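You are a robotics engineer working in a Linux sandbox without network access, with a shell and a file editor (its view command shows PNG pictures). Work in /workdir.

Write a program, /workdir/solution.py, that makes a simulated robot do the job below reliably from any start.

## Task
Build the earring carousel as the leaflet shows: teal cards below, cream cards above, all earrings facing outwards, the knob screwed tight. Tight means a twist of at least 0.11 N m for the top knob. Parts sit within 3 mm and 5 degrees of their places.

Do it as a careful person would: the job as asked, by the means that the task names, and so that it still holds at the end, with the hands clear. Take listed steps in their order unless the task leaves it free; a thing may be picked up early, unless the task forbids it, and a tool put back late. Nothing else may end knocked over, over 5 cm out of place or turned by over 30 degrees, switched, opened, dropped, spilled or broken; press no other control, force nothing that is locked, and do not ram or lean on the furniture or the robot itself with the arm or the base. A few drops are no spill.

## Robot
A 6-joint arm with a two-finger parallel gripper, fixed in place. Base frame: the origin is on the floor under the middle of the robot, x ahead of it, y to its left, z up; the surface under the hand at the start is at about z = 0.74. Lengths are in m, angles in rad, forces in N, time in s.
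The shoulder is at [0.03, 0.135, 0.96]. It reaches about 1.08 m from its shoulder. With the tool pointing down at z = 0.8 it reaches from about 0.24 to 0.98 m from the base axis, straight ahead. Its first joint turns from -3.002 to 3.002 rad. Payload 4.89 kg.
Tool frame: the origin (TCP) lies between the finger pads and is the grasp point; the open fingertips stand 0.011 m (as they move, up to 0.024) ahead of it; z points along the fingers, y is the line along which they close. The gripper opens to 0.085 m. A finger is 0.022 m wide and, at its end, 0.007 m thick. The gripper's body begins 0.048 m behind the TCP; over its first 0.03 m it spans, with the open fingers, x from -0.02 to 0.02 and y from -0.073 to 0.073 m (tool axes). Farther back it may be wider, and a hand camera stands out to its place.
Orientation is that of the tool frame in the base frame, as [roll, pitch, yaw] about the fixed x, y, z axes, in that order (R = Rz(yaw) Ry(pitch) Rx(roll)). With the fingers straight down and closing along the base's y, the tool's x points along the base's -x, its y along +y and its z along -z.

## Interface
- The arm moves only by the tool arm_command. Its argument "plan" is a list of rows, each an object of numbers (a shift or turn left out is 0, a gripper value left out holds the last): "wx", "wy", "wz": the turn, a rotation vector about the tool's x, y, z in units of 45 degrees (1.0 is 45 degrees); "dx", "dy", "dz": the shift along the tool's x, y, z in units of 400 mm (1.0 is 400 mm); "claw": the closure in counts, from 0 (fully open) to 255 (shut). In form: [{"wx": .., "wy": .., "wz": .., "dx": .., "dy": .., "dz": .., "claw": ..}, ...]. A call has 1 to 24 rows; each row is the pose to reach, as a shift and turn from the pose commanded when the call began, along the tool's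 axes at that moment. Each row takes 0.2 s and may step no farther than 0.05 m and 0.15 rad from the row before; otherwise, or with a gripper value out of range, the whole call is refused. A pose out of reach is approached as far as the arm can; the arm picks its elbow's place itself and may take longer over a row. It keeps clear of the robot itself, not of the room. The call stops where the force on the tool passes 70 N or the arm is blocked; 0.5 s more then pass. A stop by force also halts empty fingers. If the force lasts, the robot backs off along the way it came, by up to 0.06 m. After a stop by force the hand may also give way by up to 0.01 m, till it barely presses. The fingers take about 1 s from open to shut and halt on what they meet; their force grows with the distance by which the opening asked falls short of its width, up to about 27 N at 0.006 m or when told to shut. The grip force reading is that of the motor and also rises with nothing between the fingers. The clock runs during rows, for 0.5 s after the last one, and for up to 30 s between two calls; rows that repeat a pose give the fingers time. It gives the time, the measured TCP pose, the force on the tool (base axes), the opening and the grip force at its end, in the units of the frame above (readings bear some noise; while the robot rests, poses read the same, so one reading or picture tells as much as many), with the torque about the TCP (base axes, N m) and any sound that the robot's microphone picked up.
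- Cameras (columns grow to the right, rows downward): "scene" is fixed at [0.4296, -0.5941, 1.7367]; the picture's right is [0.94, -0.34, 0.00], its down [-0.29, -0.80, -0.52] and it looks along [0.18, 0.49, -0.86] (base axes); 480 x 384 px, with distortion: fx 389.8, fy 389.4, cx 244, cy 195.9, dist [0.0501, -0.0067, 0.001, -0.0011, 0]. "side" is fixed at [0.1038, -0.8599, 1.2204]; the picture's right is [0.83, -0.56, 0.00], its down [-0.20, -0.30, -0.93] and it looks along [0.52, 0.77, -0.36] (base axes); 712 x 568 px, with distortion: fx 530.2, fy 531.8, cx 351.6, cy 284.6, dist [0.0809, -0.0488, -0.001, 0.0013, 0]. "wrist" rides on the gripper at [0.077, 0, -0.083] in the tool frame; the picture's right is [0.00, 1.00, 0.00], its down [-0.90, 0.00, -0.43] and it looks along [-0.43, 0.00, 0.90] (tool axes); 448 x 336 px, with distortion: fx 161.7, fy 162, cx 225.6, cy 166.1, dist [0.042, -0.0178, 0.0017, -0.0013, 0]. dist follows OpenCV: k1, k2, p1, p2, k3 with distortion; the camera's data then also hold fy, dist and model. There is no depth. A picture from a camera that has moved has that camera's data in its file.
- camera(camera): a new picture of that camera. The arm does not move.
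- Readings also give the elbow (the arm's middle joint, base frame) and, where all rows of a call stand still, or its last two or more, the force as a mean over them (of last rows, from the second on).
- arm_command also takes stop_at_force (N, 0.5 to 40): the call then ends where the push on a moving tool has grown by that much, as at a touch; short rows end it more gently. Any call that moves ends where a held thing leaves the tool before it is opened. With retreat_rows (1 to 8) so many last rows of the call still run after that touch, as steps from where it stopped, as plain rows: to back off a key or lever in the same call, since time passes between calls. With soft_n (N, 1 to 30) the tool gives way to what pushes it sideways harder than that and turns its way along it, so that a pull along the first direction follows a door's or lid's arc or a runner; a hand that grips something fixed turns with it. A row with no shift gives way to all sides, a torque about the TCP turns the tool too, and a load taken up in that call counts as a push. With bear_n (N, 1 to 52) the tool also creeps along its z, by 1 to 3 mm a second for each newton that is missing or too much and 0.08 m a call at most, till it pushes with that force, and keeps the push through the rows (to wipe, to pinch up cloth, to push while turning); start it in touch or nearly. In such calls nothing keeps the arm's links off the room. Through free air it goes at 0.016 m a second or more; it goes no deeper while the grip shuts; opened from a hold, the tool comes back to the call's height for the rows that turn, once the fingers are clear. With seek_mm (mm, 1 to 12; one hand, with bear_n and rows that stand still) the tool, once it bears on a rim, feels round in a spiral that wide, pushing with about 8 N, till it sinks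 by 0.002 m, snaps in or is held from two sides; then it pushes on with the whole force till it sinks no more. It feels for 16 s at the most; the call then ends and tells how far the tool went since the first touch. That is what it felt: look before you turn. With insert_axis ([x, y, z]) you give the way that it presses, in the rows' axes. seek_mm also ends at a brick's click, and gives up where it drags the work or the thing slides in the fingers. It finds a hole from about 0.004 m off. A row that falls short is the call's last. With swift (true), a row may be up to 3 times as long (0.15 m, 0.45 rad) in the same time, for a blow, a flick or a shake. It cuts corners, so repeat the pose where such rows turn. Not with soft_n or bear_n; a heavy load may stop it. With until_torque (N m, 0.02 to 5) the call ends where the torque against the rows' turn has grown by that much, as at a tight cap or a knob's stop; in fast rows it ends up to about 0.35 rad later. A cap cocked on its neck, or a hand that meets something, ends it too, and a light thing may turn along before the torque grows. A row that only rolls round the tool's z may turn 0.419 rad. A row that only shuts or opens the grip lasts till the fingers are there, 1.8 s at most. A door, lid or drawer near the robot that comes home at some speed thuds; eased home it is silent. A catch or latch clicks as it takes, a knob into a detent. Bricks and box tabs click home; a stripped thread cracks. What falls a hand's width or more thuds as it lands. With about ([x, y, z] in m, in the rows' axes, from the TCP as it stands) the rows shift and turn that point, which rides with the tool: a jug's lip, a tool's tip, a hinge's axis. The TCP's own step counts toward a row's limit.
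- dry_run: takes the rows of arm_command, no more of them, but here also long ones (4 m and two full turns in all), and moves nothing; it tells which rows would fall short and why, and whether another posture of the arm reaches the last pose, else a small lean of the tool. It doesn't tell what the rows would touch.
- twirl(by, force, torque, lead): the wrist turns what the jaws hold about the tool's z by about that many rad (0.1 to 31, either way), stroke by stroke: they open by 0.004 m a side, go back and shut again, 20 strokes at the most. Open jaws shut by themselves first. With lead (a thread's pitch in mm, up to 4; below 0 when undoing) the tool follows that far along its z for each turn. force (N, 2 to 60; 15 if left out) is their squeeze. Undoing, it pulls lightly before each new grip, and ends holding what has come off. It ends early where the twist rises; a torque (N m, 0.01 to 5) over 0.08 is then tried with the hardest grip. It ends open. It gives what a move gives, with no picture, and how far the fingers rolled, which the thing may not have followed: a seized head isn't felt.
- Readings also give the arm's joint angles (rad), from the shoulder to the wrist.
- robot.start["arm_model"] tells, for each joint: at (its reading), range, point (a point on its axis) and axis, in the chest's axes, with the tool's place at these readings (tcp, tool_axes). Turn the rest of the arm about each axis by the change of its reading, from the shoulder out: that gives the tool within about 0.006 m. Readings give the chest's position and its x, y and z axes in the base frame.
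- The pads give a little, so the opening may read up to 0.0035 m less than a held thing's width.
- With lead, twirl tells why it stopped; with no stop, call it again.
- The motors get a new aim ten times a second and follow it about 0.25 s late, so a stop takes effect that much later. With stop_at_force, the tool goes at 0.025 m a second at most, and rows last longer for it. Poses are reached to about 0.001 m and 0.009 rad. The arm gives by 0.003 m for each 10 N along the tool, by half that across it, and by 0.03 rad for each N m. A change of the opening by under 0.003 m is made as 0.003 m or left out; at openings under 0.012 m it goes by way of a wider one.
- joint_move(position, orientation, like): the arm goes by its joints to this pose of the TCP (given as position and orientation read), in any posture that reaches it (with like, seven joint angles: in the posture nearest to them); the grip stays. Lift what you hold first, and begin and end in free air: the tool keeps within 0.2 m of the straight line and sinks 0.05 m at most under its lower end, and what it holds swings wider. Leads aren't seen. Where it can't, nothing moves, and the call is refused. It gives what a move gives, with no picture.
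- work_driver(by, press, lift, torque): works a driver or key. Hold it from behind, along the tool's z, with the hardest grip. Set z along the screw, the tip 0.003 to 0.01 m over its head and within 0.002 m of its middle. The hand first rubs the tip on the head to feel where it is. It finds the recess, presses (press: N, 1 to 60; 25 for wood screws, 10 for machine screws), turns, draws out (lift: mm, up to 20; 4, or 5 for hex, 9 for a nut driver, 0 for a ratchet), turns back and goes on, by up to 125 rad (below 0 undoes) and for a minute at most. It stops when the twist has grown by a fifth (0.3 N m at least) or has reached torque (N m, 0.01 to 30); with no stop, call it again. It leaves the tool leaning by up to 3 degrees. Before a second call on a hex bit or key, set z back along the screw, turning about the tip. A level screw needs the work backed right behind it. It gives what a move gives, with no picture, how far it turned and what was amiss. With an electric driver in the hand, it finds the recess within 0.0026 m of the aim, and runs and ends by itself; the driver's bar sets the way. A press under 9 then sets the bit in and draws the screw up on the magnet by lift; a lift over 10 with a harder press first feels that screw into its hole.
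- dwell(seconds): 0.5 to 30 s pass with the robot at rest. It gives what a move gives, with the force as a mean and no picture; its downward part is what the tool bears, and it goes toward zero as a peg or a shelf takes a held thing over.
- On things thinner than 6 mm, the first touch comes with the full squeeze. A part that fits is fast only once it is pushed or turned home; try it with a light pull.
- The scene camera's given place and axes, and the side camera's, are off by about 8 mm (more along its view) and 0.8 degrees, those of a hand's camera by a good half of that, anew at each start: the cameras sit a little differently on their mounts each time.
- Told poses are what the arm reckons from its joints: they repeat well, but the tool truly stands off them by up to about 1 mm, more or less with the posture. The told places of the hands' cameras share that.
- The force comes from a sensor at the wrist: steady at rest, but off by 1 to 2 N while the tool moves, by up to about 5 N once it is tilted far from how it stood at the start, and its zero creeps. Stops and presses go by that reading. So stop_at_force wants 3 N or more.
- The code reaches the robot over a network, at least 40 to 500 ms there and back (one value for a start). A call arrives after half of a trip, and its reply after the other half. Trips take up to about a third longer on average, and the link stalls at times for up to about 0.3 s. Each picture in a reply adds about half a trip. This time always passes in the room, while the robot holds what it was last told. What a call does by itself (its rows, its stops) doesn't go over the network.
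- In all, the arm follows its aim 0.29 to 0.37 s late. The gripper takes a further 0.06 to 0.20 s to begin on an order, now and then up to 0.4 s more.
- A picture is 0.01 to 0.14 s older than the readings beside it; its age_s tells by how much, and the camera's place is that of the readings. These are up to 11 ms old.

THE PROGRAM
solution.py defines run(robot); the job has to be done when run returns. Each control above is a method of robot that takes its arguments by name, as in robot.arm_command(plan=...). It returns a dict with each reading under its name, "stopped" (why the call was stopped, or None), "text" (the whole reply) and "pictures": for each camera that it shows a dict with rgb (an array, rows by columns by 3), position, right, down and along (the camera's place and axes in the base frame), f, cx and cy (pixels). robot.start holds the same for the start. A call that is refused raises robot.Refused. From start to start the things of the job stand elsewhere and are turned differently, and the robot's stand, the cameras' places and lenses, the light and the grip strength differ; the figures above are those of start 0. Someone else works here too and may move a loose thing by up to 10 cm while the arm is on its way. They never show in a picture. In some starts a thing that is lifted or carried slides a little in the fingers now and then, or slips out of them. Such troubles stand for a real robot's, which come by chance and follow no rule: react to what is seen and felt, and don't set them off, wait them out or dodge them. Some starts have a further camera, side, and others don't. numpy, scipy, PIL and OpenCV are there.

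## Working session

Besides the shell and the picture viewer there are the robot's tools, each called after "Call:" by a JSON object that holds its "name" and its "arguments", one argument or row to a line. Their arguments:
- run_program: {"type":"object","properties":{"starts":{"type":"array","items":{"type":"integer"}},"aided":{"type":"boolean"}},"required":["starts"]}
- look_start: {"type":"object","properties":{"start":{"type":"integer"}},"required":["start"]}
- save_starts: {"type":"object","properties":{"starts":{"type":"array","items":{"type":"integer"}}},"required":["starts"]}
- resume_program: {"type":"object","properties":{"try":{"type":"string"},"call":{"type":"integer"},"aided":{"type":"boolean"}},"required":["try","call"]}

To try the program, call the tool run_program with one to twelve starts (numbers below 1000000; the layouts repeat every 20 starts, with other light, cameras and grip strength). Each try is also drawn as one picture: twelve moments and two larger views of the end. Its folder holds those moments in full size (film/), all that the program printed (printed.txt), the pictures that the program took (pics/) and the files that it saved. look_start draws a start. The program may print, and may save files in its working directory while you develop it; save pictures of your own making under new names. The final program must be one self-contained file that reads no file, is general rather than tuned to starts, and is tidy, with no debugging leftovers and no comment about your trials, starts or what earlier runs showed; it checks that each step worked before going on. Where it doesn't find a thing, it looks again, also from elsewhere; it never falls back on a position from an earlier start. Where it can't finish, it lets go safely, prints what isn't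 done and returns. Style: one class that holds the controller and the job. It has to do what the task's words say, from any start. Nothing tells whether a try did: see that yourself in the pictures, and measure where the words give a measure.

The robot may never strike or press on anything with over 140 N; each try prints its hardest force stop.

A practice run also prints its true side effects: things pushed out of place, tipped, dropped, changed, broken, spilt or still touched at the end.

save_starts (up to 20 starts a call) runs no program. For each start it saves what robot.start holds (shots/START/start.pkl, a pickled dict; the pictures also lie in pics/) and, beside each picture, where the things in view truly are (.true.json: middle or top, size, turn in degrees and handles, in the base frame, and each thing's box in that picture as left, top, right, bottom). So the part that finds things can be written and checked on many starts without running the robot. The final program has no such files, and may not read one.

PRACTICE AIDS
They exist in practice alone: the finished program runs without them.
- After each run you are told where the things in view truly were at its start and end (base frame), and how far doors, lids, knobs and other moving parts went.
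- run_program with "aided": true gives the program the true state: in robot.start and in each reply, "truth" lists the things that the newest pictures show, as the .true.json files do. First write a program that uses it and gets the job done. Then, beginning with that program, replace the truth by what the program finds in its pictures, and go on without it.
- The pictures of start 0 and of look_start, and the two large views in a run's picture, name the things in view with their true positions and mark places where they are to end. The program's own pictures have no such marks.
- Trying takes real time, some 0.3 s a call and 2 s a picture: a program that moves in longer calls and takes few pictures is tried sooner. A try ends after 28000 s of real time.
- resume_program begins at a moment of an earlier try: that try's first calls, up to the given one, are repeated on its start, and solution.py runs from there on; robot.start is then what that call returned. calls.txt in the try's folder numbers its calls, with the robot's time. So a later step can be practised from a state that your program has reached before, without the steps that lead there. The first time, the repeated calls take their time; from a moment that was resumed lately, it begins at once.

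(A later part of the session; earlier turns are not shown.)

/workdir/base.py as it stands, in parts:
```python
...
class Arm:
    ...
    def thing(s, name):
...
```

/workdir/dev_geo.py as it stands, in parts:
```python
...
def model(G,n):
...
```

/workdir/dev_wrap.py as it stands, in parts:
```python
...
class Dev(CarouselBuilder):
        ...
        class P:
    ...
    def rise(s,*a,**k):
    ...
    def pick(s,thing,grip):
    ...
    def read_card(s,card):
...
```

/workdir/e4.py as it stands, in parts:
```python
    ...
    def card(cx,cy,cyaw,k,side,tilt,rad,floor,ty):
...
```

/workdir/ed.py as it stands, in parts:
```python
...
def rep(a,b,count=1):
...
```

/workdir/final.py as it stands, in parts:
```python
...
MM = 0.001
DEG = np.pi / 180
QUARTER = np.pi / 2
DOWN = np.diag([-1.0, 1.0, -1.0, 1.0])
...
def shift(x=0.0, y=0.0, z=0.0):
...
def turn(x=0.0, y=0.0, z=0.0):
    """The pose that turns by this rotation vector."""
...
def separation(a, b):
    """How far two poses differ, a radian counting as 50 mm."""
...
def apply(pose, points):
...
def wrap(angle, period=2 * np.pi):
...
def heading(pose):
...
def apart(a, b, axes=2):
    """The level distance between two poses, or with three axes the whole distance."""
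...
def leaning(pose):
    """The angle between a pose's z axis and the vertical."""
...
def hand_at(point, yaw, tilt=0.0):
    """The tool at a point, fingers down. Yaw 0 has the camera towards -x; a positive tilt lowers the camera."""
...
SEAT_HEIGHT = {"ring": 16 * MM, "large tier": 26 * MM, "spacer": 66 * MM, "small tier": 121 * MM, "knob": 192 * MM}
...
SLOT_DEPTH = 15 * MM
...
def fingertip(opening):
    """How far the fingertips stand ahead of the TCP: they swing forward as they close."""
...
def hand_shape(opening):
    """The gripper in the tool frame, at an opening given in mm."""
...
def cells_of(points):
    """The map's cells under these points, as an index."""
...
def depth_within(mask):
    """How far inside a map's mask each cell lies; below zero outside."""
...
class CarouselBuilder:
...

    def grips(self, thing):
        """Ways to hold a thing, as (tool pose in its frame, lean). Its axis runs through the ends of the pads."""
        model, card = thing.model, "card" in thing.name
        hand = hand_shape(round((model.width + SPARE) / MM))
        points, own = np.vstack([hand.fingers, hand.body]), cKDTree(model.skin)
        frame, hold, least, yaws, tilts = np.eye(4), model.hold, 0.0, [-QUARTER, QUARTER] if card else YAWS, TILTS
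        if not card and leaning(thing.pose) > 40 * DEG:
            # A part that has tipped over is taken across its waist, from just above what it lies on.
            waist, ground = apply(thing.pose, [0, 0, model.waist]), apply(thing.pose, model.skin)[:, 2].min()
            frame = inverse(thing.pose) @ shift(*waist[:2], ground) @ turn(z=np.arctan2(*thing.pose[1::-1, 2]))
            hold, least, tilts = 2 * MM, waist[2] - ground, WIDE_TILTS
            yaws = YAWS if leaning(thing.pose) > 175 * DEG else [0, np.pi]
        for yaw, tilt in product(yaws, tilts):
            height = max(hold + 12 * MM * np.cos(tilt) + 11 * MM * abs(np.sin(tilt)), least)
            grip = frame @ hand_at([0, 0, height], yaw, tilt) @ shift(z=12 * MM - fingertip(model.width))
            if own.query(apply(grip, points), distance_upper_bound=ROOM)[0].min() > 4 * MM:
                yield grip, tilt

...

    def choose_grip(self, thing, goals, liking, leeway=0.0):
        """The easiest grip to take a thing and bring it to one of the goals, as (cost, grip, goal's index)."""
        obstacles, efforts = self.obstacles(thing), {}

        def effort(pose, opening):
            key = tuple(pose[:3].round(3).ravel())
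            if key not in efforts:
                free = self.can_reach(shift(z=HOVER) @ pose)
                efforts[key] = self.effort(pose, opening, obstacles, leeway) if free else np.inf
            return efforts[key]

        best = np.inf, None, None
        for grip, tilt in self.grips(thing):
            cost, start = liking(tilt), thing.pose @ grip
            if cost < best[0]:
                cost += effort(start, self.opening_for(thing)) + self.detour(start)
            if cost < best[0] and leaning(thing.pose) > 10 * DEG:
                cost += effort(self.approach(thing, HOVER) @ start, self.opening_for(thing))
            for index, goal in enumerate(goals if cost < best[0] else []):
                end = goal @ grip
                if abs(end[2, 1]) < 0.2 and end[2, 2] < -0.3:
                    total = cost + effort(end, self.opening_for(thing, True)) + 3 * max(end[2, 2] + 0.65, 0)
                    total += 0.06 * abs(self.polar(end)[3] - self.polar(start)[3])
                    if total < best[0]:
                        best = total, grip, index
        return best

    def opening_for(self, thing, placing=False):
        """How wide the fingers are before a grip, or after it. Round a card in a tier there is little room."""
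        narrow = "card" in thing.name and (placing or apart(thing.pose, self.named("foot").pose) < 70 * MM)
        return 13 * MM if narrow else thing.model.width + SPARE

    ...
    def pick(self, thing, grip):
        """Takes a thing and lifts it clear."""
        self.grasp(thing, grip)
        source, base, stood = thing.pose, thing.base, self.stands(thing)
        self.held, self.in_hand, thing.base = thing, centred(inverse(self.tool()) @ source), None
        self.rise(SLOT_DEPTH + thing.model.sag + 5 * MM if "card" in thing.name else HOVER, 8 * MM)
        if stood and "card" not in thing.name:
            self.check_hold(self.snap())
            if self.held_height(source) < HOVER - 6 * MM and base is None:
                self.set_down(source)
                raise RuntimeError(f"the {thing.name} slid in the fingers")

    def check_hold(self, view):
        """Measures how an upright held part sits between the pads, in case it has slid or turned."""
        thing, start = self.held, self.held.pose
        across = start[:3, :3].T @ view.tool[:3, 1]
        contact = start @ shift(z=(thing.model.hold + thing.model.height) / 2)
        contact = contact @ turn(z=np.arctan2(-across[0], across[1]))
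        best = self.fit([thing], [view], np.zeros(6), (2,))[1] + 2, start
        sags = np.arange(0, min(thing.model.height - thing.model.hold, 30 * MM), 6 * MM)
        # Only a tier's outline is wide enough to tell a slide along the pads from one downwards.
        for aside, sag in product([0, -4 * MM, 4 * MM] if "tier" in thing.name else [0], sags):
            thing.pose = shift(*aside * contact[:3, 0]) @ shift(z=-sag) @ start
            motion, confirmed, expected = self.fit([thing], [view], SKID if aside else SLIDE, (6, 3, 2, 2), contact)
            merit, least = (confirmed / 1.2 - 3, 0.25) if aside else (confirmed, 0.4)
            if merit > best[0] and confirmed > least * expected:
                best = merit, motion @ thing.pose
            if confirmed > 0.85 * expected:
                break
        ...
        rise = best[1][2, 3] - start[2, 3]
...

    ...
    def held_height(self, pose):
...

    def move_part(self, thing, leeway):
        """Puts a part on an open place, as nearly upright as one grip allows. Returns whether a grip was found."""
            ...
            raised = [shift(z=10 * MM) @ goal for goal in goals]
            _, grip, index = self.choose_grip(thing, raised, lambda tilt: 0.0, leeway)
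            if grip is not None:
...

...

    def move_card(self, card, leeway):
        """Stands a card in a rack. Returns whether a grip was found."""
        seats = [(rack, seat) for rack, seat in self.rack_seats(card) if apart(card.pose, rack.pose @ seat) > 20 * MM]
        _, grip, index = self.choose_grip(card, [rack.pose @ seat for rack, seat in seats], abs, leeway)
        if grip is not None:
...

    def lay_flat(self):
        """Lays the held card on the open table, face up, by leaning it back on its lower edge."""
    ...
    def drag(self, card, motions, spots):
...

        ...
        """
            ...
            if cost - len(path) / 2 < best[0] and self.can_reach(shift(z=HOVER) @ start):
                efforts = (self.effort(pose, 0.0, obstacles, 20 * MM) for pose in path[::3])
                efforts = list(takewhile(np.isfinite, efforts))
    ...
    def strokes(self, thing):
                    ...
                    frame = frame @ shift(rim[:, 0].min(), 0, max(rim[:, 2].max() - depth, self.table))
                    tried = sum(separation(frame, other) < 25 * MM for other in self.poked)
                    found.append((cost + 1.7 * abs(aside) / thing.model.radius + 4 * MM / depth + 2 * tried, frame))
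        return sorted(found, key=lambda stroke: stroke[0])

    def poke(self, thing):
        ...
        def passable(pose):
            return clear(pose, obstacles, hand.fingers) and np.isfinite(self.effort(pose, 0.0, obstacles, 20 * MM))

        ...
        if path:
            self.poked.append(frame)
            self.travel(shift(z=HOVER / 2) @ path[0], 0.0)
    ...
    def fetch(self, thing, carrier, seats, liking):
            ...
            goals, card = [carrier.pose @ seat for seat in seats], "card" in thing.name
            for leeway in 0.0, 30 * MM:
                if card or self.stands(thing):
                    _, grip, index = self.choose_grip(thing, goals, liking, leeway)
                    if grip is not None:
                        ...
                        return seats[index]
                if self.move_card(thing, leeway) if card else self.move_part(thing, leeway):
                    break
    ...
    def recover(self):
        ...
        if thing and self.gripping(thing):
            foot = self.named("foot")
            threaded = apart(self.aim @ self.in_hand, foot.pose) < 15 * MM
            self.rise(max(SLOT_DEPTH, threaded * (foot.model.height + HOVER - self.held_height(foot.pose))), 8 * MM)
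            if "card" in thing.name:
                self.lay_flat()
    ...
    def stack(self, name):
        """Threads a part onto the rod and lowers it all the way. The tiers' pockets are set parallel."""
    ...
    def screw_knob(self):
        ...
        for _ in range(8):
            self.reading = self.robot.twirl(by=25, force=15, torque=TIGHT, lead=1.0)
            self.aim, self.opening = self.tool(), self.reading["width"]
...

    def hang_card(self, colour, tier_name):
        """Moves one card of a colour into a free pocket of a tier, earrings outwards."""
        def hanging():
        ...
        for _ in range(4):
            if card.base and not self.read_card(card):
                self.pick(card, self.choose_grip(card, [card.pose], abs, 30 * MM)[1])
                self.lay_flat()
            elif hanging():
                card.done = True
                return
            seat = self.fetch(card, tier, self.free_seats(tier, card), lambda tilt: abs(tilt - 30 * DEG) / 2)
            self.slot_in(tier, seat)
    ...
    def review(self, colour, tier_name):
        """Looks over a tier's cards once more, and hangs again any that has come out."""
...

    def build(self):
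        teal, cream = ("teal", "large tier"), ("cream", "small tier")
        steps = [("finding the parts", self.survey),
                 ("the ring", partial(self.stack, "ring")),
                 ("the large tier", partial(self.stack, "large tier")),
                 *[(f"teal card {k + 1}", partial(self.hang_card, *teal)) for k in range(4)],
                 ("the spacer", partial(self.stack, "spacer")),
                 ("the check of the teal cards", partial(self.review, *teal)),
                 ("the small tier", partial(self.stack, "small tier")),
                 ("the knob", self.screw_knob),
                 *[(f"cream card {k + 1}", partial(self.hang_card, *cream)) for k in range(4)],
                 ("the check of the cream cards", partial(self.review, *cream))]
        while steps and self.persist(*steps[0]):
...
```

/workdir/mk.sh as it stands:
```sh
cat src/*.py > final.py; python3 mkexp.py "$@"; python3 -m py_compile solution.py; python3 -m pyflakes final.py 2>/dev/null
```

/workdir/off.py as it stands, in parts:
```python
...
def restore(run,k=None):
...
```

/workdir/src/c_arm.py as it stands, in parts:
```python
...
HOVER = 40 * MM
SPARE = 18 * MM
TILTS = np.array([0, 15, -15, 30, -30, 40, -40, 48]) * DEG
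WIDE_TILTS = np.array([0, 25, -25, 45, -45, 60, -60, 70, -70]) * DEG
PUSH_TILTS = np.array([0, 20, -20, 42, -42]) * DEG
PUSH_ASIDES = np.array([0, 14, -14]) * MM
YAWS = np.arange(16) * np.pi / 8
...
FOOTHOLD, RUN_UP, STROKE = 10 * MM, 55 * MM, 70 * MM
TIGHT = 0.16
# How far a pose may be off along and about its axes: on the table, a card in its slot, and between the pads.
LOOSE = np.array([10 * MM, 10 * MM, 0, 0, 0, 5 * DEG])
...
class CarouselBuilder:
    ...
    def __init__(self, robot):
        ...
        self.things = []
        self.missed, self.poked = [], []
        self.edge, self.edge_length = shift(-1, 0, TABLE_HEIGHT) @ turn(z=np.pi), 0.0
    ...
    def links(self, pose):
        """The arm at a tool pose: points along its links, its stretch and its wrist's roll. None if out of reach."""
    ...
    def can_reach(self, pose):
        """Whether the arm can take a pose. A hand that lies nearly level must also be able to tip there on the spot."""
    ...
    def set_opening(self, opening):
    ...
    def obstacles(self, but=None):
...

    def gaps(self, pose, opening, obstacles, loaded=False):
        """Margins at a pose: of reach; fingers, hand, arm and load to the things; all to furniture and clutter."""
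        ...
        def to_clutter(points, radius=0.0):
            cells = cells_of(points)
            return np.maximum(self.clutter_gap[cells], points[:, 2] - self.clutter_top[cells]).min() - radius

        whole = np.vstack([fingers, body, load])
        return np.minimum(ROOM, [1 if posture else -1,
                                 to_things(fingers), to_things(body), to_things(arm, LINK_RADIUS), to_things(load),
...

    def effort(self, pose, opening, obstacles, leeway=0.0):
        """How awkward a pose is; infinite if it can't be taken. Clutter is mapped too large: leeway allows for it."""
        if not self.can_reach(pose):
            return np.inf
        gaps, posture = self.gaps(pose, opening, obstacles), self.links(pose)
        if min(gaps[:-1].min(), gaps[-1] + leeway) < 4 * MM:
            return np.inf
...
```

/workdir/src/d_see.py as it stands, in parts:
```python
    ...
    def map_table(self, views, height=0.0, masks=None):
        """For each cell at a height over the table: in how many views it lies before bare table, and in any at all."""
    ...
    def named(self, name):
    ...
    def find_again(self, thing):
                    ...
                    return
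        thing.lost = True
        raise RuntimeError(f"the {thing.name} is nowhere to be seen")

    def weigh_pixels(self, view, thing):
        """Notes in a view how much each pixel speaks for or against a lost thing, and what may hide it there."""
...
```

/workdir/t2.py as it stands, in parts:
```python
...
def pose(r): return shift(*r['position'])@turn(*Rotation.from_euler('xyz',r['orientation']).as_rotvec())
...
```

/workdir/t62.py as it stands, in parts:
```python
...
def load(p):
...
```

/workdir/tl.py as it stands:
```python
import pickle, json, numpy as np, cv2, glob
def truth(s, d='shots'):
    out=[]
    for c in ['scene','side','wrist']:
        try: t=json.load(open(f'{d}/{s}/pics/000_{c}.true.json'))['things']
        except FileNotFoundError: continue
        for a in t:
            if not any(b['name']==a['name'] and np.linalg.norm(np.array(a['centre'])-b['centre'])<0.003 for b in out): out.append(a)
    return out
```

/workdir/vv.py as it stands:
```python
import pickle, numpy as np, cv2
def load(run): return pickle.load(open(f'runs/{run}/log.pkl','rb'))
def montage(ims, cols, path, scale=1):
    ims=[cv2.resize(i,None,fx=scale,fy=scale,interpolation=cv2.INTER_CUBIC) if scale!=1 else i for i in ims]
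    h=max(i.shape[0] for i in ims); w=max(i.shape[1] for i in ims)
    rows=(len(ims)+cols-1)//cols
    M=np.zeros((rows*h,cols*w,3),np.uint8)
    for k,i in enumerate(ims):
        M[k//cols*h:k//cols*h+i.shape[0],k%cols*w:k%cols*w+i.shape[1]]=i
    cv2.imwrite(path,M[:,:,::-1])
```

View /workdir/v/a.png

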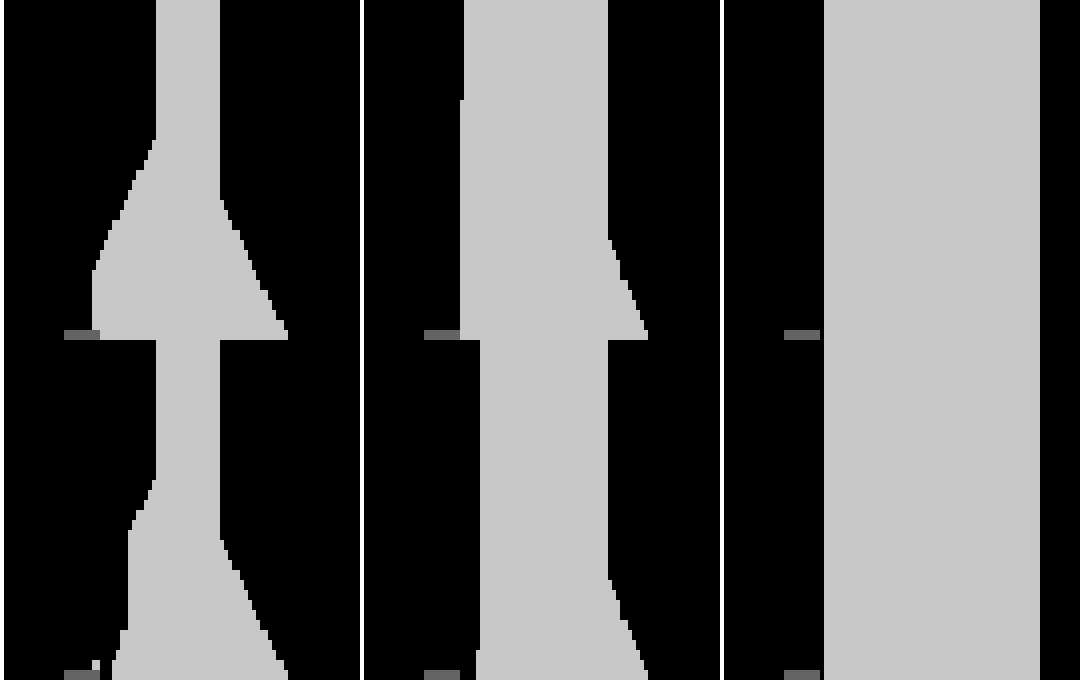

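```bash
cd /workdir; cat > t63.py <<'E'
from off import *
B=restore('072_start50426',16); V,_=pickle.load(open('/tmp/V.pkl','rb'))
print([(t.name,(t.pose[:3,3]*1e3).round()) for t in B.things[:8]],B.held)
r=B.named('ring'); r.pose=shift(.783,-.208,B.table); r.lost=False; B.held=None
ob=B.obstacles(r)
close=[v for v in V if int(v.tag) in(179,189)]
fine=-depth_within((B.clutter_gap<0)&(B.map_table(close)[0]==0))
R=[]
for spare in 18,10:
  for yaw,t in product(np.arange(-180,180,7.5),(0,7,15,22,30,40,48,-15,-30)):
    w=r.model.width+spare*MM; hand=hand_shape(round(w/MM))
    p=r.pose@hand_at([0,0,r.model.hold+12*MM*np.cos(t*DEG)+11*MM*abs(np.sin(t*DEG))],yaw*DEG,t*DEG)@shift(z=12*MM-fingertip(r.model.width))
    if B.can_reach(p):
        G=B.gaps(p,w,ob); P=apply(p,np.vstack([hand.fingers,hand.body])); h=P[:,2]-B.table
        sl=lambda m:(m[cells_of(P)]+0.25*h).min()
        if G[:-1].min()>0.003: R.append((min(G[:-1].min(),sl(fine)),spare,yaw,t,(G[1:]*1e3).round(),round(sl(B.clutter_gap)*1e3),round(sl(fine)*1e3)))
for x in sorted(R,key=lambda x:-x[0])[:22]: print(*x[1:])
E
python3 t63.py
```

```text
[('foot', array([ 584., -197.,  740.])), ('small tier', array([ 618., -365.,  740.])), ('large tier', array([518., -15., 740.])), ('rack', array([740.,  13., 740.])), ('rack', array([ 729., -431.,  740.])), ('ring', array([ 584., -197.,  953.])), ('spacer', array([665., -51., 740.])), ('knob', array([ 432., -296.,  740.]))] namespace(name='ring', model=namespace(solids=[namespace(corners=array([[ 0.02,  0.  ,  0.  ],
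       [ 0.02,  0.  ,  0.  ],
       [ 0.01,  0.01,  0.  ],
       [ 0.01,  0.01,  0.  ],
       [ 0.01,  0.01,  0.  ],
       [ 0.  ,  0.02,  0.  ],
       [ 0.  ,  0.02,  0.  ],
       [-0.  ,  0.02,  0.  ],
       [-0.01,  0.01,  0.  ],
       [-0.01,  0.01,  0.  ],
       [-0.01,  0.01,  0.  ],
       [-0.02,  0.  ,  0.  ],
       [-0.02,  0.  ,  0.  ],
       [-0.02, -0.  ,  0.  ],
       [-0.01, -0.01,  0.  ],
       [-0.01, -0.01,  0.  ],
       [-0.01, -0.01,  0.  ],
       [-0.  , -0.02,  0.  ],
       [-0.  , -0.02,  0.  ],
       [ 0.  , -0.02,  0.  ],
       [ 0.01, -0.01,  0.  ],
       [ 0.01, -0.01,  0.  ],
       [ 0.01, -0.01,  0.  ],
       [ 0.02, -0.  ,  0.  ],
       [ 0.02,  0.  ,  0.01],
       [ 0.02,  0.  ,  0.01],
       [ 0.01,  0.01,  0.01],
       [ 0.01,  0.01,  0.01],
       [ 0.01,  0.01,  0.01],
       [ 0.  ,  0.02,  0.01],
       [ 0.  ,  0.02,  0.01],
       [-0.  ,  0.02,  0.01],
       [-0.01,  0.01,  0.01],
       [-0.01,  0.01,  0.01],
       [-0.01,  0.01,  0.01],
       [-0.02,  0.  ,  0.01],
       [-0.02,  0.  ,  0.01],
       [-0.02, -0.  ,  0.01],
       [-0.01, -0.01,  0.01],
       [-0.01, -0.01,  0.01],
       [-0.01, -0.01,  0.01],
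       [-0.  , -0.02,  0.01],
       [-0.  , -0.02,  0.01],
       [ 0.  , -0.02,  0.01],
       [ 0.01, -0.01,  0.01],
       [ 0.01, -0.01,  0.01],
       [ 0.01, -0.01,  0.01],
       [ 0.02, -0.  ,  0.01]]), material='brass', skin=array([[-0.01, -0.01,  0.  ],
       [-0.01, -0.01,  0.  ],
       [-0.01, -0.01,  0.01],
       [-0.02, -0.  ,  0.  ],
       [-0.02, -0.  ,  0.  ],
       [-0.02, -0.  ,  0.01],
       [-0.02,  0.  ,  0.  ],
       [-0.02,  0.  ,  0.  ],
       [-0.02,  0.  ,  0.01],
       [-0.02,  0.  ,  0.  ],
       [-0.02,  0.  ,  0.  ],
       [-0.02,  0.  ,  0.01],
       [-0.01,  0.01,  0.  ],
       [-0.01,  0.01,  0.  ],
       [-0.01,  0.01,  0.01],
       [-0.01, -0.01,  0.  ],
       [-0.01, -0.01,  0.  ],
       [-0.01, -0.01,  0.01],
       [-0.01, -0.01,  0.  ],
       [-0.01, -0.01,  0.  ],
       [-0.01, -0.01,  0.01],
       [-0.01, -0.  ,  0.  ],
       [-0.01, -0.  ,  0.01],
       [-0.01,  0.  ,  0.  ],
       [-0.01,  0.  ,  0.01],
       [-0.01,  0.  ,  0.  ],
       [-0.01,  0.  ,  0.01],
       [-0.01,  0.01,  0.  ],
       [-0.01,  0.01,  0.  ],
       [-0.01,  0.01,  0.01],
       [-0.01,  0.01,  0.  ],
       [-0.01,  0.01,  0.  ],
       [-0.01,  0.01,  0.01],
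       [-0.01, -0.01,  0.  ],
       [-0.01, -0.01,  0.  ],
       [-0.01, -0.01,  0.01],
       [-0.01, -0.01,  0.  ],
       [-0.01, -0.01,  0.  ],
       [-0.01, -0.01,  0.01],
       [-0.01, -0.01,  0.  ],
       [-0.01, -0.01,  0.01],
       [-0.01, -0.  ,  0.  ],
       [-0.01, -0.  ,  0.01],
       [-0.01,  0.  ,  0.  ],
       [-0.01,  0.  ,  0.01],
       [-0.01,  0.  ,  0.  ],
       [-0.01,  0.  ,  0.01],
       [-0.01,  0.01,  0.  ],
       [-0.01,  0.01,  0.01],
       [-0.01,  0.01,  0.  ],
       [-0.01,  0.01,  0.  ],
       [-0.01,  0.01,  0.01],
       [-0.01,  0.01,  0.  ],
       [-0.01,  0.01,  0.  ],
       [-0.01,  0.01,  0.01],
       [-0.  , -0.02,  0.  ],
       [-0.  , -0.02,  0.  ],
       [-0.  , -0.02,  0.01],
       [-0.  , -0.01,  0.  ],
       [-0.  , -0.01,  0.01],
       [-0.  , -0.01,  0.  ],
       [-0.  , -0.01,  0.01],
       [-0.01, -0.  ,  0.  ],
       [-0.01, -0.  ,  0.01],
       [-0.  ,  0.  ,  0.  ],
       [-0.  ,  0.  ,  0.01],
       [-0.  ,  0.01,  0.  ],
       [-0.  ,  0.01,  0.01],
       [-0.  ,  0.01,  0.  ],
       [-0.  ,  0.01,  0.01],
       [-0.  ,  0.01,  0.  ],
       [-0.  ,  0.01,  0.01],
       [-0.  ,  0.02,  0.  ],
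       [-0.  ,  0.02,  0.  ],
       [-0.  ,  0.02,  0.01],
       [-0.  , -0.02,  0.  ],
       [-0.  , -0.02,  0.  ],
       [-0.  , -0.02,  0.01],
       [-0.  , -0.01,  0.  ],
       [-0.  , -0.01,  0.01],
       [-0.  , -0.01,  0.  ],
       [-0.  , -0.01,  0.01],
       [-0.  , -0.  ,  0.  ],
       [-0.  , -0.  ,  0.01],
       [-0.  ,  0.  ,  0.  ],
       [-0.  ,  0.  ,  0.01],
       [ 0.  ,  0.  ,  0.  ],
       [ 0.  ,  0.  ,  0.01],
       [-0.  ,  0.01,  0.  ],
       [-0.  ,  0.01,  0.01],
       [ 0.  ,  0.01,  0.  ],
       [ 0.  ,  0.01,  0.01],
       [ 0.  ,  0.02,  0.  ],
       [ 0.  ,  0.02,  0.  ],
       [ 0.  ,  0.02,  0.01],
       [ 0.  , -0.02,  0.  ],
       [ 0.  , -0.02,  0.  ],
       [ 0.  , -0.02,  0.01],
       [ 0.  , -0.01,  0.  ],
       [ 0.  , -0.01,  0.01],
       [ 0.  , -0.01,  0.  ],
       [ 0.  , -0.01,  0.01],
       [ 0.  , -0.01,  0.  ],
       [ 0.  , -0.01,  0.01],
       [ 0.  ,  0.  ,  0.  ],
       [ 0.  ,  0.  ,  0.01],
       [ 0.01,  0.  ,  0.  ],
       [ 0.01,  0.  ,  0.01],
       [ 0.  ,  0.01,  0.  ],
       [ 0.  ,  0.01,  0.01],
       [ 0.  ,  0.01,  0.  ],
       [ 0.  ,  0.01,  0.01],
       [ 0.  ,  0.02,  0.  ],
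       [ 0.  ,  0.02,  0.  ],
       [ 0.  ,  0.02,  0.01],
       [ 0.01, -0.01,  0.  ],
       [ 0.01, -0.01,  0.  ],
       [ 0.01, -0.01,  0.01],
       [ 0.01, -0.01,  0.  ],
       [ 0.01, -0.01,  0.  ],
       [ 0.01, -0.01,  0.01],
       [ 0.01, -0.01,  0.  ],
       [ 0.01, -0.01,  0.01],
       [ 0.01, -0.  ,  0.  ],
       [ 0.01, -0.  ,  0.01],
       [ 0.01,  0.  ,  0.  ],
       [ 0.01,  0.  ,  0.01],
       [ 0.01,  0.  ,  0.  ],
       [ 0.01,  0.  ,  0.01],
       [ 0.01,  0.01,  0.  ],
       [ 0.01,  0.01,  0.01],
       [ 0.01,  0.01,  0.  ],
       [ 0.01,  0.01,  0.  ],
       [ 0.01,  0.01,  0.01],
       [ 0.01,  0.01,  0.  ],
       [ 0.01,  0.01,  0.  ],
       [ 0.01,  0.01,  0.01],
       [ 0.01, -0.01,  0.  ],
       [ 0.01, -0.01,  0.  ],
       [ 0.01, -0.01,  0.01],
       [ 0.01, -0.01,  0.  ],
       [ 0.01, -0.01,  0.  ],
       [ 0.01, -0.01,  0.01],
       [ 0.01, -0.  ,  0.  ],
       [ 0.01, -0.  ,  0.01],
       [ 0.01,  0.  ,  0.  ],
       [ 0.01,  0.  ,  0.01],
       [ 0.01,  0.  ,  0.  ],
       [ 0.01,  0.  ,  0.01],
       [ 0.01,  0.01,  0.  ],
       [ 0.01,  0.01,  0.  ],
       [ 0.01,  0.01,  0.01],
       [ 0.01,  0.01,  0.  ],
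       [ 0.01,  0.01,  0.  ],
       [ 0.01,  0.01,  0.01],
       [ 0.01, -0.01,  0.  ],
       [ 0.01, -0.01,  0.  ],
       [ 0.01, -0.01,  0.01],
       [ 0.02, -0.  ,  0.  ],
       [ 0.02, -0.  ,  0.  ],
       [ 0.02, -0.  ,  0.01],
       [ 0.02,  0.  ,  0.  ],
       [ 0.02,  0.  ,  0.  ],
       [ 0.02,  0.  ,  0.01],
       [ 0.02,  0.  ,  0.  ],
       [ 0.02,  0.  ,  0.  ],
       [ 0.02,  0.  ,  0.01],
       [ 0.01,  0.01,  0.  ],
       [ 0.01,  0.01,  0.  ],
       [ 0.01,  0.01,  0.01]]), centre=array([-0., -0.,  0.]), radius=np.float64(0.016542067585401776), planes=array([[-0.99, -0.13, -0.  , -0.02],
       [-0.99,  0.13,  0.  , -0.02],
       [-0.92, -0.38, -0.  , -0.02],
       [-0.92,  0.38,  0.  , -0.02],
       [-0.79, -0.61, -0.  , -0.02],
       [-0.79,  0.61,  0.  , -0.02],
       [-0.61, -0.79,  0.  , -0.02],
       [-0.61,  0.79, -0.  , -0.02],
       [-0.38, -0.92, -0.  , -0.02],
       [-0.38,  0.92,  0.  , -0.02],
       [-0.13, -0.99, -0.  , -0.02],
       [-0.13,  0.99,  0.  , -0.02],
       [ 0.  ,  0.  , -1.  ,  0.  ],
       [-0.  ,  0.  ,  1.  , -0.01],
       [ 0.13, -0.99, -0.  , -0.02],
       [ 0.13,  0.99, -0.  , -0.02],
       [ 0.38, -0.92,  0.  , -0.02],
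       [ 0.38,  0.92, -0.  , -0.02],
       [ 0.61, -0.79, -0.  , -0.02],
       [ 0.61,  0.79,  0.  , -0.02],
       [ 0.79, -0.61,  0.  , -0.02],
       [ 0.79,  0.61, -0.  , -0.02],
       [ 0.92, -0.38, -0.  , -0.02],
       [ 0.92,  0.38, -0.  , -0.02],
       [ 0.99, -0.13,  0.  , -0.02],
       [ 0.99,  0.13, -0.  , -0.02]]))], rims=[(array([[ 0.01,  0.  ,  0.01],
       [ 0.01,  0.  ,  0.01],
       [ 0.  ,  0.  ,  0.01],
       [ 0.  ,  0.  ,  0.01],
       [ 0.  ,  0.  ,  0.01],
       [ 0.  ,  0.01,  0.01],
       [ 0.  ,  0.01,  0.01],
       [-0.  ,  0.01,  0.01],
       [-0.  ,  0.  ,  0.01],
       [-0.  ,  0.  ,  0.01],
       [-0.  ,  0.  ,  0.01],
       [-0.01,  0.  ,  0.01],
       [-0.01,  0.  ,  0.01],
       [-0.01, -0.  ,  0.01],
       [-0.  , -0.  ,  0.01],
       [-0.  , -0.  ,  0.01],
       [-0.  , -0.  ,  0.01],
       [-0.  , -0.01,  0.01],
       [-0.  , -0.01,  0.01],
       [ 0.  , -0.01,  0.01],
       [ 0.  , -0.  ,  0.01],
       [ 0.  , -0.  ,  0.01],
       [ 0.  , -0.  ,  0.01],
       [ 0.01, -0.  ,  0.01],
       [ 0.01,  0.  ,  0.01],
       [ 0.01,  0.  ,  0.01],
       [ 0.  ,  0.  ,  0.01],
       [ 0.  ,  0.  ,  0.01],
       [ 0.  ,  0.  ,  0.01],
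       [ 0.  ,  0.01,  0.01],
       [ 0.  ,  0.01,  0.01],
       [-0.  ,  0.01,  0.01],
       [-0.  ,  0.  ,  0.01],
       [-0.  ,  0.  ,  0.01],
       [-0.  ,  0.  ,  0.01],
       [-0.01,  0.  ,  0.01],
       [-0.01,  0.  ,  0.01],
       [-0.01, -0.  ,  0.01],
       [-0.  , -0.  ,  0.01],
       [-0.  , -0.  ,  0.01],
       [-0.  , -0.  ,  0.01],
       [-0.  , -0.01,  0.01],
       [-0.  , -0.01,  0.01],
       [ 0.  , -0.01,  0.01],
       [ 0.  , -0.  ,  0.01],
       [ 0.  , -0.  ,  0.01],
       [ 0.  , -0.  ,  0.01],
       [ 0.01, -0.  ,  0.01]]), 'hollow'), (array([[ 0.02,  0.  ,  0.01],
       [ 0.02,  0.  ,  0.01],
       [ 0.01,  0.01,  0.01],
       [ 0.01,  0.01,  0.01],
       [ 0.01,  0.01,  0.01],
       [ 0.  ,  0.02,  0.01],
       [ 0.  ,  0.02,  0.01],
       [-0.  ,  0.02,  0.01],
       [-0.01,  0.01,  0.01],
       [-0.01,  0.01,  0.01],
       [-0.01,  0.01,  0.01],
       [-0.02,  0.  ,  0.01],
       [-0.02,  0.  ,  0.01],
       [-0.02, -0.  ,  0.01],
       [-0.01, -0.01,  0.01],
       [-0.01, -0.01,  0.01],
       [-0.01, -0.01,  0.01],
       [-0.  , -0.02,  0.01],
       [-0.  , -0.02,  0.01],
       [ 0.  , -0.02,  0.01],
       [ 0.01, -0.01,  0.01],
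       [ 0.01, -0.01,  0.01],
       [ 0.01, -0.01,  0.01],
       [ 0.02, -0.  ,  0.01],
       [ 0.02,  0.  ,  0.01],
       [ 0.02,  0.  ,  0.01],
       [ 0.01,  0.01,  0.01],
       [ 0.01,  0.01,  0.01],
       [ 0.01,  0.01,  0.01],
       [ 0.  ,  0.02,  0.01],
       [ 0.  ,  0.02,  0.01],
       [-0.  ,  0.02,  0.01],
       [-0.01,  0.01,  0.01],
       [-0.01,  0.01,  0.01],
       [-0.01,  0.01,  0.01],
       [-0.02,  0.  ,  0.01],
       [-0.02,  0.  ,  0.01],
       [-0.02, -0.  ,  0.01],
       [-0.01, -0.01,  0.01],
       [-0.01, -0.01,  0.01],
       [-0.01, -0.01,  0.01],
       [-0.  , -0.02,  0.01],
       [-0.  , -0.02,  0.01],
       [ 0.  , -0.02,  0.01],
       [ 0.01, -0.01,  0.01],
       [ 0.01, -0.01,  0.01],
       [ 0.01, -0.01,  0.01],
       [ 0.02, -0.  ,  0.01]]), 'brass top')], skin=array([[-0.01, -0.01,  0.  ],
       [-0.01, -0.01,  0.  ],
       [-0.01, -0.01,  0.01],
       [-0.02, -0.  ,  0.  ],
       [-0.02, -0.  ,  0.  ],
       [-0.02, -0.  ,  0.01],
       [-0.02,  0.  ,  0.  ],
       [-0.02,  0.  ,  0.  ],
       [-0.02,  0.  ,  0.01],
       [-0.02,  0.  ,  0.  ],
       [-0.02,  0.  ,  0.  ],
       [-0.02,  0.  ,  0.01],
       [-0.01,  0.01,  0.  ],
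       [-0.01,  0.01,  0.  ],
       [-0.01,  0.01,  0.01],
       [-0.01, -0.01,  0.  ],
       [-0.01, -0.01,  0.  ],
       [-0.01, -0.01,  0.01],
       [-0.01, -0.01,  0.  ],
       [-0.01, -0.01,  0.  ],
       [-0.01, -0.01,  0.01],
       [-0.01, -0.  ,  0.  ],
       [-0.01, -0.  ,  0.01],
       [-0.01,  0.  ,  0.  ],
       [-0.01,  0.  ,  0.01],
       [-0.01,  0.  ,  0.  ],
       [-0.01,  0.  ,  0.01],
       [-0.01,  0.01,  0.  ],
       [-0.01,  0.01,  0.  ],
       [-0.01,  0.01,  0.01],
       [-0.01,  0.01,  0.  ],
       [-0.01,  0.01,  0.  ],
       [-0.01,  0.01,  0.01],
       [-0.01, -0.01,  0.  ],
       [-0.01, -0.01,  0.  ],
       [-0.01, -0.01,  0.01],
       [-0.01, -0.01,  0.  ],
       [-0.01, -0.01,  0.  ],
       [-0.01, -0.01,  0.01],
       [-0.01, -0.01,  0.  ],
       [-0.01, -0.01,  0.01],
       [-0.01, -0.  ,  0.  ],
       [-0.01, -0.  ,  0.01],
       [-0.01,  0.  ,  0.  ],
       [-0.01,  0.  ,  0.01],
       [-0.01,  0.  ,  0.  ],
       [-0.01,  0.  ,  0.01],
       [-0.01,  0.01,  0.  ],
       [-0.01,  0.01,  0.01],
       [-0.01,  0.01,  0.  ],
       [-0.01,  0.01,  0.  ],
       [-0.01,  0.01,  0.01],
       [-0.01,  0.01,  0.  ],
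       [-0.01,  0.01,  0.  ],
       [-0.01,  0.01,  0.01],
       [-0.  , -0.02,  0.  ],
       [-0.  , -0.02,  0.  ],
       [-0.  , -0.02,  0.01],
       [-0.  , -0.01,  0.  ],
       [-0.  , -0.01,  0.01],
       [-0.  , -0.01,  0.  ],
       [-0.  , -0.01,  0.01],
       [-0.01, -0.  ,  0.  ],
       [-0.01, -0.  ,  0.01],
       [-0.  ,  0.  ,  0.  ],
       [-0.  ,  0.  ,  0.01],
       [-0.  ,  0.01,  0.  ],
       [-0.  ,  0.01,  0.01],
       [-0.  ,  0.01,  0.  ],
       [-0.  ,  0.01,  0.01],
       [-0.  ,  0.01,  0.  ],
       [-0.  ,  0.01,  0.01],
       [-0.  ,  0.02,  0.  ],
       [-0.  ,  0.02,  0.  ],
       [-0.  ,  0.02,  0.01],
       [-0.  , -0.02,  0.  ],
       [-0.  , -0.02,  0.  ],
       [-0.  , -0.02,  0.01],
       [-0.  , -0.01,  0.  ],
       [-0.  , -0.01,  0.01],
       [-0.  , -0.01,  0.  ],
       [-0.  , -0.01,  0.01],
       [-0.  , -0.  ,  0.  ],
       [-0.  , -0.  ,  0.01],
       [-0.  ,  0.  ,  0.  ],
       [-0.  ,  0.  ,  0.01],
       [ 0.  ,  0.  ,  0.  ],
       [ 0.  ,  0.  ,  0.01],
       [-0.  ,  0.01,  0.  ],
       [-0.  ,  0.01,  0.01],
       [ 0.  ,  0.01,  0.  ],
       [ 0.  ,  0.01,  0.01],
       [ 0.  ,  0.02,  0.  ],
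       [ 0.  ,  0.02,  0.  ],
       [ 0.  ,  0.02,  0.01],
       [ 0.  , -0.02,  0.  ],
       [ 0.  , -0.02,  0.  ],
       [ 0.  , -0.02,  0.01],
       [ 0.  , -0.01,  0.  ],
       [ 0.  , -0.01,  0.01],
       [ 0.  , -0.01,  0.  ],
       [ 0.  , -0.01,  0.01],
       [ 0.  , -0.01,  0.  ],
       [ 0.  , -0.01,  0.01],
       [ 0.  ,  0.  ,  0.  ],
       [ 0.  ,  0.  ,  0.01],
       [ 0.01,  0.  ,  0.  ],
       [ 0.01,  0.  ,  0.01],
       [ 0.  ,  0.01,  0.  ],
       [ 0.  ,  0.01,  0.01],
       [ 0.  ,  0.01,  0.  ],
       [ 0.  ,  0.01,  0.01],
       [ 0.  ,  0.02,  0.  ],
       [ 0.  ,  0.02,  0.  ],
       [ 0.  ,  0.02,  0.01],
       [ 0.01, -0.01,  0.  ],
       [ 0.01, -0.01,  0.  ],
       [ 0.01, -0.01,  0.01],
       [ 0.01, -0.01,  0.  ],
       [ 0.01, -0.01,  0.  ],
       [ 0.01, -0.01,  0.01],
       [ 0.01, -0.01,  0.  ],
       [ 0.01, -0.01,  0.01],
       [ 0.01, -0.  ,  0.  ],
       [ 0.01, -0.  ,  0.01],
       [ 0.01,  0.  ,  0.  ],
       [ 0.01,  0.  ,  0.01],
       [ 0.01,  0.  ,  0.  ],
       [ 0.01,  0.  ,  0.01],
       [ 0.01,  0.01,  0.  ],
       [ 0.01,  0.01,  0.01],
       [ 0.01,  0.01,  0.  ],
       [ 0.01,  0.01,  0.  ],
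       [ 0.01,  0.01,  0.01],
       [ 0.01,  0.01,  0.  ],
       [ 0.01,  0.01,  0.  ],
       [ 0.01,  0.01,  0.01],
       [ 0.01, -0.01,  0.  ],
       [ 0.01, -0.01,  0.  ],
       [ 0.01, -0.01,  0.01],
       [ 0.01, -0.01,  0.  ],
       [ 0.01, -0.01,  0.  ],
       [ 0.01, -0.01,  0.01],
       [ 0.01, -0.  ,  0.  ],
       [ 0.01, -0.  ,  0.01],
       [ 0.01,  0.  ,  0.  ],
       [ 0.01,  0.  ,  0.01],
       [ 0.01,  0.  ,  0.  ],
       [ 0.01,  0.  ,  0.01],
       [ 0.01,  0.01,  0.  ],
       [ 0.01,  0.01,  0.  ],
       [ 0.01,  0.01,  0.01],
       [ 0.01,  0.01,  0.  ],
       [ 0.01,  0.01,  0.  ],
       [ 0.01,  0.01,  0.01],
       [ 0.01, -0.01,  0.  ],
       [ 0.01, -0.01,  0.  ],
       [ 0.01, -0.01,  0.01],
       [ 0.02, -0.  ,  0.  ],
       [ 0.02, -0.  ,  0.  ],
       [ 0.02, -0.  ,  0.01],
       [ 0.02,  0.  ,  0.  ],
       [ 0.02,  0.  ,  0.  ],
       [ 0.02,  0.  ,  0.01],
       [ 0.02,  0.  ,  0.  ],
       [ 0.02,  0.  ,  0.  ],
       [ 0.02,  0.  ,  0.01],
       [ 0.01,  0.01,  0.  ],
       [ 0.01,  0.01,  0.  ],
       [ 0.01,  0.01,  0.01]]), centre=array([0.  , 0.  , 0.01]), extent=np.float64(0.016542067585401773), radius=0.016, height=0.01, width=0.032799999999999996, hold=0.002, waist=0.005, sag=0.006), pose=array([[ 1.  ,  0.02,  0.  ,  0.58],
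       [-0.02,  1.  , -0.  , -0.2 ],
       [-0.  ,  0.  ,  1.  ,  0.95],
       [ 0.  ,  0.  ,  0.  ,  1.  ]]), base=None, lost=np.False_, done=False, face=None)
18 -45.0 7 [ 20.  16.   9.  20.  11. -32.] -3 9
18 -7.5 7 [ 18.   8.   8.  20.  11. -32.] -3 13
10 -7.5 7 [ 20.   8.   8.  20.   9. -32.] -3 13
18 -37.5 7 [ 20.  16.   7.  20.  11. -34.] -3 9
18 -180.0 0 [ 17.   7.  20.  20.  11. -58.] -5 7
10 -180.0 0 [ 20.   7.  20.  20.   9. -58.] -5 7
10 -172.5 7 [ 20.   7.  20.  20.   9. -75.] -7 7
18 -15.0 7 [ 18.  12.   7.  20.  11. -32.] -3 13
10 -15.0 7 [ 20.  12.   7.  20.   9. -32.] -3 9
18 -30.0 7 [ 20.  15.   7.  20.  11. -32.] 1 9
10 -30.0 7 [ 20.  16.   7.  20.   9. -32.] 1 7
18 -22.5 7 [ 20.  11.   6.  20.  11. -33.] -3 13
10 -22.5 7 [ 20.  13.   6.  20.   9. -33.] -3 9
18 -172.5 7 [ 18.   6.  20.  20.  11. -75.] -6 7
18 -52.5 7 [ 20.  16.  11.  20.  11. -35.] -6 6
10 15.0 7 [ 20.   6.  12.  20.   9. -30.] -11 7
10 -37.5 7 [ 20.  17.   7.  20.   9. -34.] -3 5
10 -45.0 7 [ 20.  17.   9.  20.   9. -32.] -3 5
18 15.0 7 [ 19.   5.  12.  20.  11. -30.] -10 8
10 -52.5 7 [ 20.  17.  11.  20.   9. -35.] -7 5
10 -60.0 7 [ 20.  20.  13.  20.   9. -32.] -11 5
10 -60.0 0 [ 20.  15.  20.  20.   9. -58.] -11 4
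```

```bash
cd /workdir; cat > e13.py <<'E'
exec(open('ed.py').read())
rep('''SPARE = 18 * MM
''','''SPARE = 18 * MM
# Where it is tight, it counts that clutter is mapped too large by this much, and that the leaflet leans back.
LEEWAY, LEAN_BACK = 20 * MM, 0.25
''')
rep('def gaps(self, pose, opening, obstacles, loaded=False):','def gaps(self, pose, opening, obstacles, loaded=False, tight=False):')
rep('''            cells = cells_of(points)
            return np.maximum(self.clutter_gap[cells], points[:, 2] - self.clutter_top[cells]).min() - radius
''','''            cells = cells_of(points)
            leant = cells_of(points + tight * LEAN_BACK * np.outer(points[:, 2] - self.table, self.edge[:3, 0]))
            beside = np.maximum(self.clutter_gap[cells], self.clutter_gap[leant])
            return np.maximum(beside, points[:, 2] - self.clutter_top[cells]).min() - radius
''')
rep('''    def effort(self, pose, opening, obstacles, leeway=0.0):
        """How awkward a pose is; infinite if it can't be taken. Clutter is mapped too large: leeway allows for it."""
''','''    def effort(self, pose, opening, obstacles, tight=False):
        """How awkward a pose is; infinite if it can't be taken."""
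''')
rep('''        gaps, posture = self.gaps(pose, opening, obstacles), self.links(pose)
        if min(gaps[:-1].min(), gaps[-1] + leeway) < 4 * MM:''','''        gaps, posture = self.gaps(pose, opening, obstacles, tight=tight), self.links(pose)
        if min(gaps[:-1].min(), gaps[-1] + tight * LEEWAY) < 4 * MM:''')
rep('self.missed, self.poked = [], []','self.missed, self.tried = [], []')
rep('''    def grips(self, thing):''','''    def grips(self, thing, tight):''')
rep('''        for yaw, tilt in product(yaws, tilts):
            height''','''        for yaw, tilt in product(yaws, np.r_[tilts, tilts[:5] + 7 * DEG] if tight else tilts):
            height''')
rep('def choose_grip(self, thing, goals, liking, leeway=0.0):','def choose_grip(self, thing, goals, liking, tight=False):')
rep('self.effort(pose, opening, obstacles, leeway) if free','self.effort(pose, opening, obstacles, tight) if free')
rep('''        for grip, tilt in self.grips(thing):
            cost, start = liking(tilt), thing.pose @ grip
''','''        for grip, tilt in self.grips(thing, tight):
            start = thing.pose @ grip
            cost = liking(tilt) + self.staleness(start)
''')
rep('''    def opening_for(self''','''    def staleness(self, pose):
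        """A cost for a grip or a push that has been tried before."""
        return 2 * sum(separation(pose, other) < 25 * MM for other in self.tried)

    def opening_for(self''')
rep('''            thing.lost = True
            self.set_opening(self.opening_for(thing))
''','''            thing.lost = True
            self.tried.append(thing.pose @ grip)
            self.set_opening(self.opening_for(thing))
''')
rep('''        self.rise(SLOT_DEPTH + thing.model.sag + 5 * MM if "card" in thing.name else HOVER, 8 * MM)
''','''        self.lift(SLOT_DEPTH + thing.model.sag + 5 * MM if "card" in thing.name else HOVER)
''')
rep('''    def check_hold(self, view):''','''    def lift(self, height):
        """Raises the held thing by a height, or as far as it takes to bring it off the rod."""
        foot = self.named("foot")
        threaded = apart(self.aim @ self.in_hand, foot.pose) < 15 * MM
        self.rise(max(height, threaded * (foot.model.height + HOVER - self.held_height(foot.pose))), 8 * MM)

    def check_hold(self, view):''')
rep('''            foot = self.named("foot")
            threaded = apart(self.aim @ self.in_hand, foot.pose) < 15 * MM
            self.rise(max(SLOT_DEPTH, threaded * (foot.model.height + HOVER - self.held_height(foot.pose))), 8 * MM)
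''','''            self.lift(SLOT_DEPTH)
''')
rep('def move_part(self, thing, leeway):','def move_part(self, thing, tight):')
rep('lambda tilt: 0.0, leeway)','lambda tilt: 0.0, tight)')
rep('def move_card(self, card, leeway):','def move_card(self, card, tight):')
rep('in seats], abs, leeway)','in seats], abs, tight)')
rep('obstacles, 20 * MM) for pose in path[::3])','obstacles, tight=True) for pose in path[::3])')
rep('np.isfinite(self.effort(pose, 0.0, obstacles, 20 * MM))','np.isfinite(self.effort(pose, 0.0, obstacles, tight=True))')
rep('''                    tried = sum(separation(frame, other) < 25 * MM for other in self.poked)
                    found.append((cost + 1.7 * abs(aside) / thing.model.radius + 4 * MM / depth + 2 * tried, frame))
''','''                    glancing = 1.7 * abs(aside) / thing.model.radius + 4 * MM / depth
                    found.append((cost + glancing + self.staleness(frame), frame))
''')
rep('self.poked.append(frame)','self.tried.append(frame)')
rep('for leeway in 0.0, 30 * MM:','for tight in False, True:')
rep('self.choose_grip(thing, goals, liking, leeway)','self.choose_grip(thing, goals, liking, tight)')
rep('self.move_card(thing, leeway) if card else self.move_part(thing, leeway)','self.move_card(thing, tight) if card else self.move_part(thing, tight)')
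rep('''    def hang_card(self''','''    def uncover(self, tier):
        """Takes the small tier off the rod again if it is in the way of a tier's pockets."""
        cover = self.named("small tier")
        if cover.base and cover is not tier and (self.named("knob").base or not self.move_part(cover, False)):
            raise RuntimeError("the small tier is in the way")

    def hang_card(self''')
rep('''            if card.base and not self.read_card(card):
                self.pick(card, self.choose_grip(card, [card.pose], abs, 30 * MM)[1])
                self.lay_flat()
            elif hanging():
                card.done = True
                return
''','''            inverted = card.base and not self.read_card(card)
            if hanging() and not inverted:
                card.done = True
                return
            self.uncover(tier)
            if inverted:
                self.pick(card, self.choose_grip(card, [card.pose], abs, tight=True)[1])
                self.lay_flat()
''')
rep('''    def build(self):
        teal, cream = ("teal", "large tier"), ("cream", "small tier")
''','''    def add_small_tier(self):
        """Stacks the small tier and makes sure that nothing below it has suffered, while it can still come off."""
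        if any(thing.name == "teal card" and not thing.done for thing in self.things):
            self.review(*TEAL)
        self.stack("small tier")
        self.review(*TEAL)
        if abs(wrap(heading(self.named("small tier").pose) - heading(self.named("large tier").pose), QUARTER)) > 3 * DEG:
            raise RuntimeError("the tiers are not parallel")

    def build(self):
''')
rep('partial(self.hang_card, *teal)','partial(self.hang_card, *TEAL)')
rep('partial(self.hang_card, *cream)','partial(self.hang_card, *CREAM)')
rep('partial(self.review, *teal)','partial(self.review, *TEAL)')
rep('partial(self.stack, "small tier")','self.add_small_tier')
rep('''                 ("the check of the cream cards", partial(self.review, *cream))]''','''                 ("the check of the cream cards", partial(self.review, *CREAM)),
                 ("the last check of the teal cards", partial(self.review, *TEAL))]''')
rep('''        if abs(wrap(heading(self.named("small tier").pose) - heading(self.named("large tier").pose), QUARTER)) > 3 * DEG:
''','''        twist = heading(self.named("small tier").pose) - heading(self.named("large tier").pose)
        if abs(wrap(twist, QUARTER)) > 3 * DEG:
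''')
rep('''TIGHT = 0.16
''','''KNOB_TORQUE = 0.16
TEAL, CREAM = ("teal", "large tier"), ("cream", "small tier")
''')
rep('torque=TIGHT','torque=KNOB_TORQUE')
E
python3 e13.py; grep -n leeway src/*.py dev_wrap.py | cut -c1-160; awk 'length>120' src/*.py; sh mk.sh "dict(limit=800)" 072_start7313:58:9
cat > t64.py <<'E'
from off import *
import io,contextlib
B=restore(sys.argv[1],16 if len(sys.argv)<3 else int(sys.argv[2])); B.held=None
r=B.named('ring'); r.lost=False; r.base=None; foot=B.named('foot')
goals=[foot.pose@shift(z=SEAT_HEIGHT['ring'])@turn(z=y) for y in YAWS]
r.pose=shift(.783,-.208,B.table)
for tight in False,True:
    t=time.time(); c,g,i=B.choose_grip(r,goals,lambda tilt:0.5*abs(tilt-5*DEG),tight)
    if g is not None: p=r.pose@g; print(tight,round(c,1),'yaw',round(heading(p@DOWN)/DEG),'lean',round(leaning(p@DOWN)/DEG),B.gaps(p,.0508,B.obstacles(r),tight=True)*1e3,time.time()-t)
E
python3 t64.py 072_start50426
```

```text
072_start7313:58:9 view 58 call 255 skip 9
```

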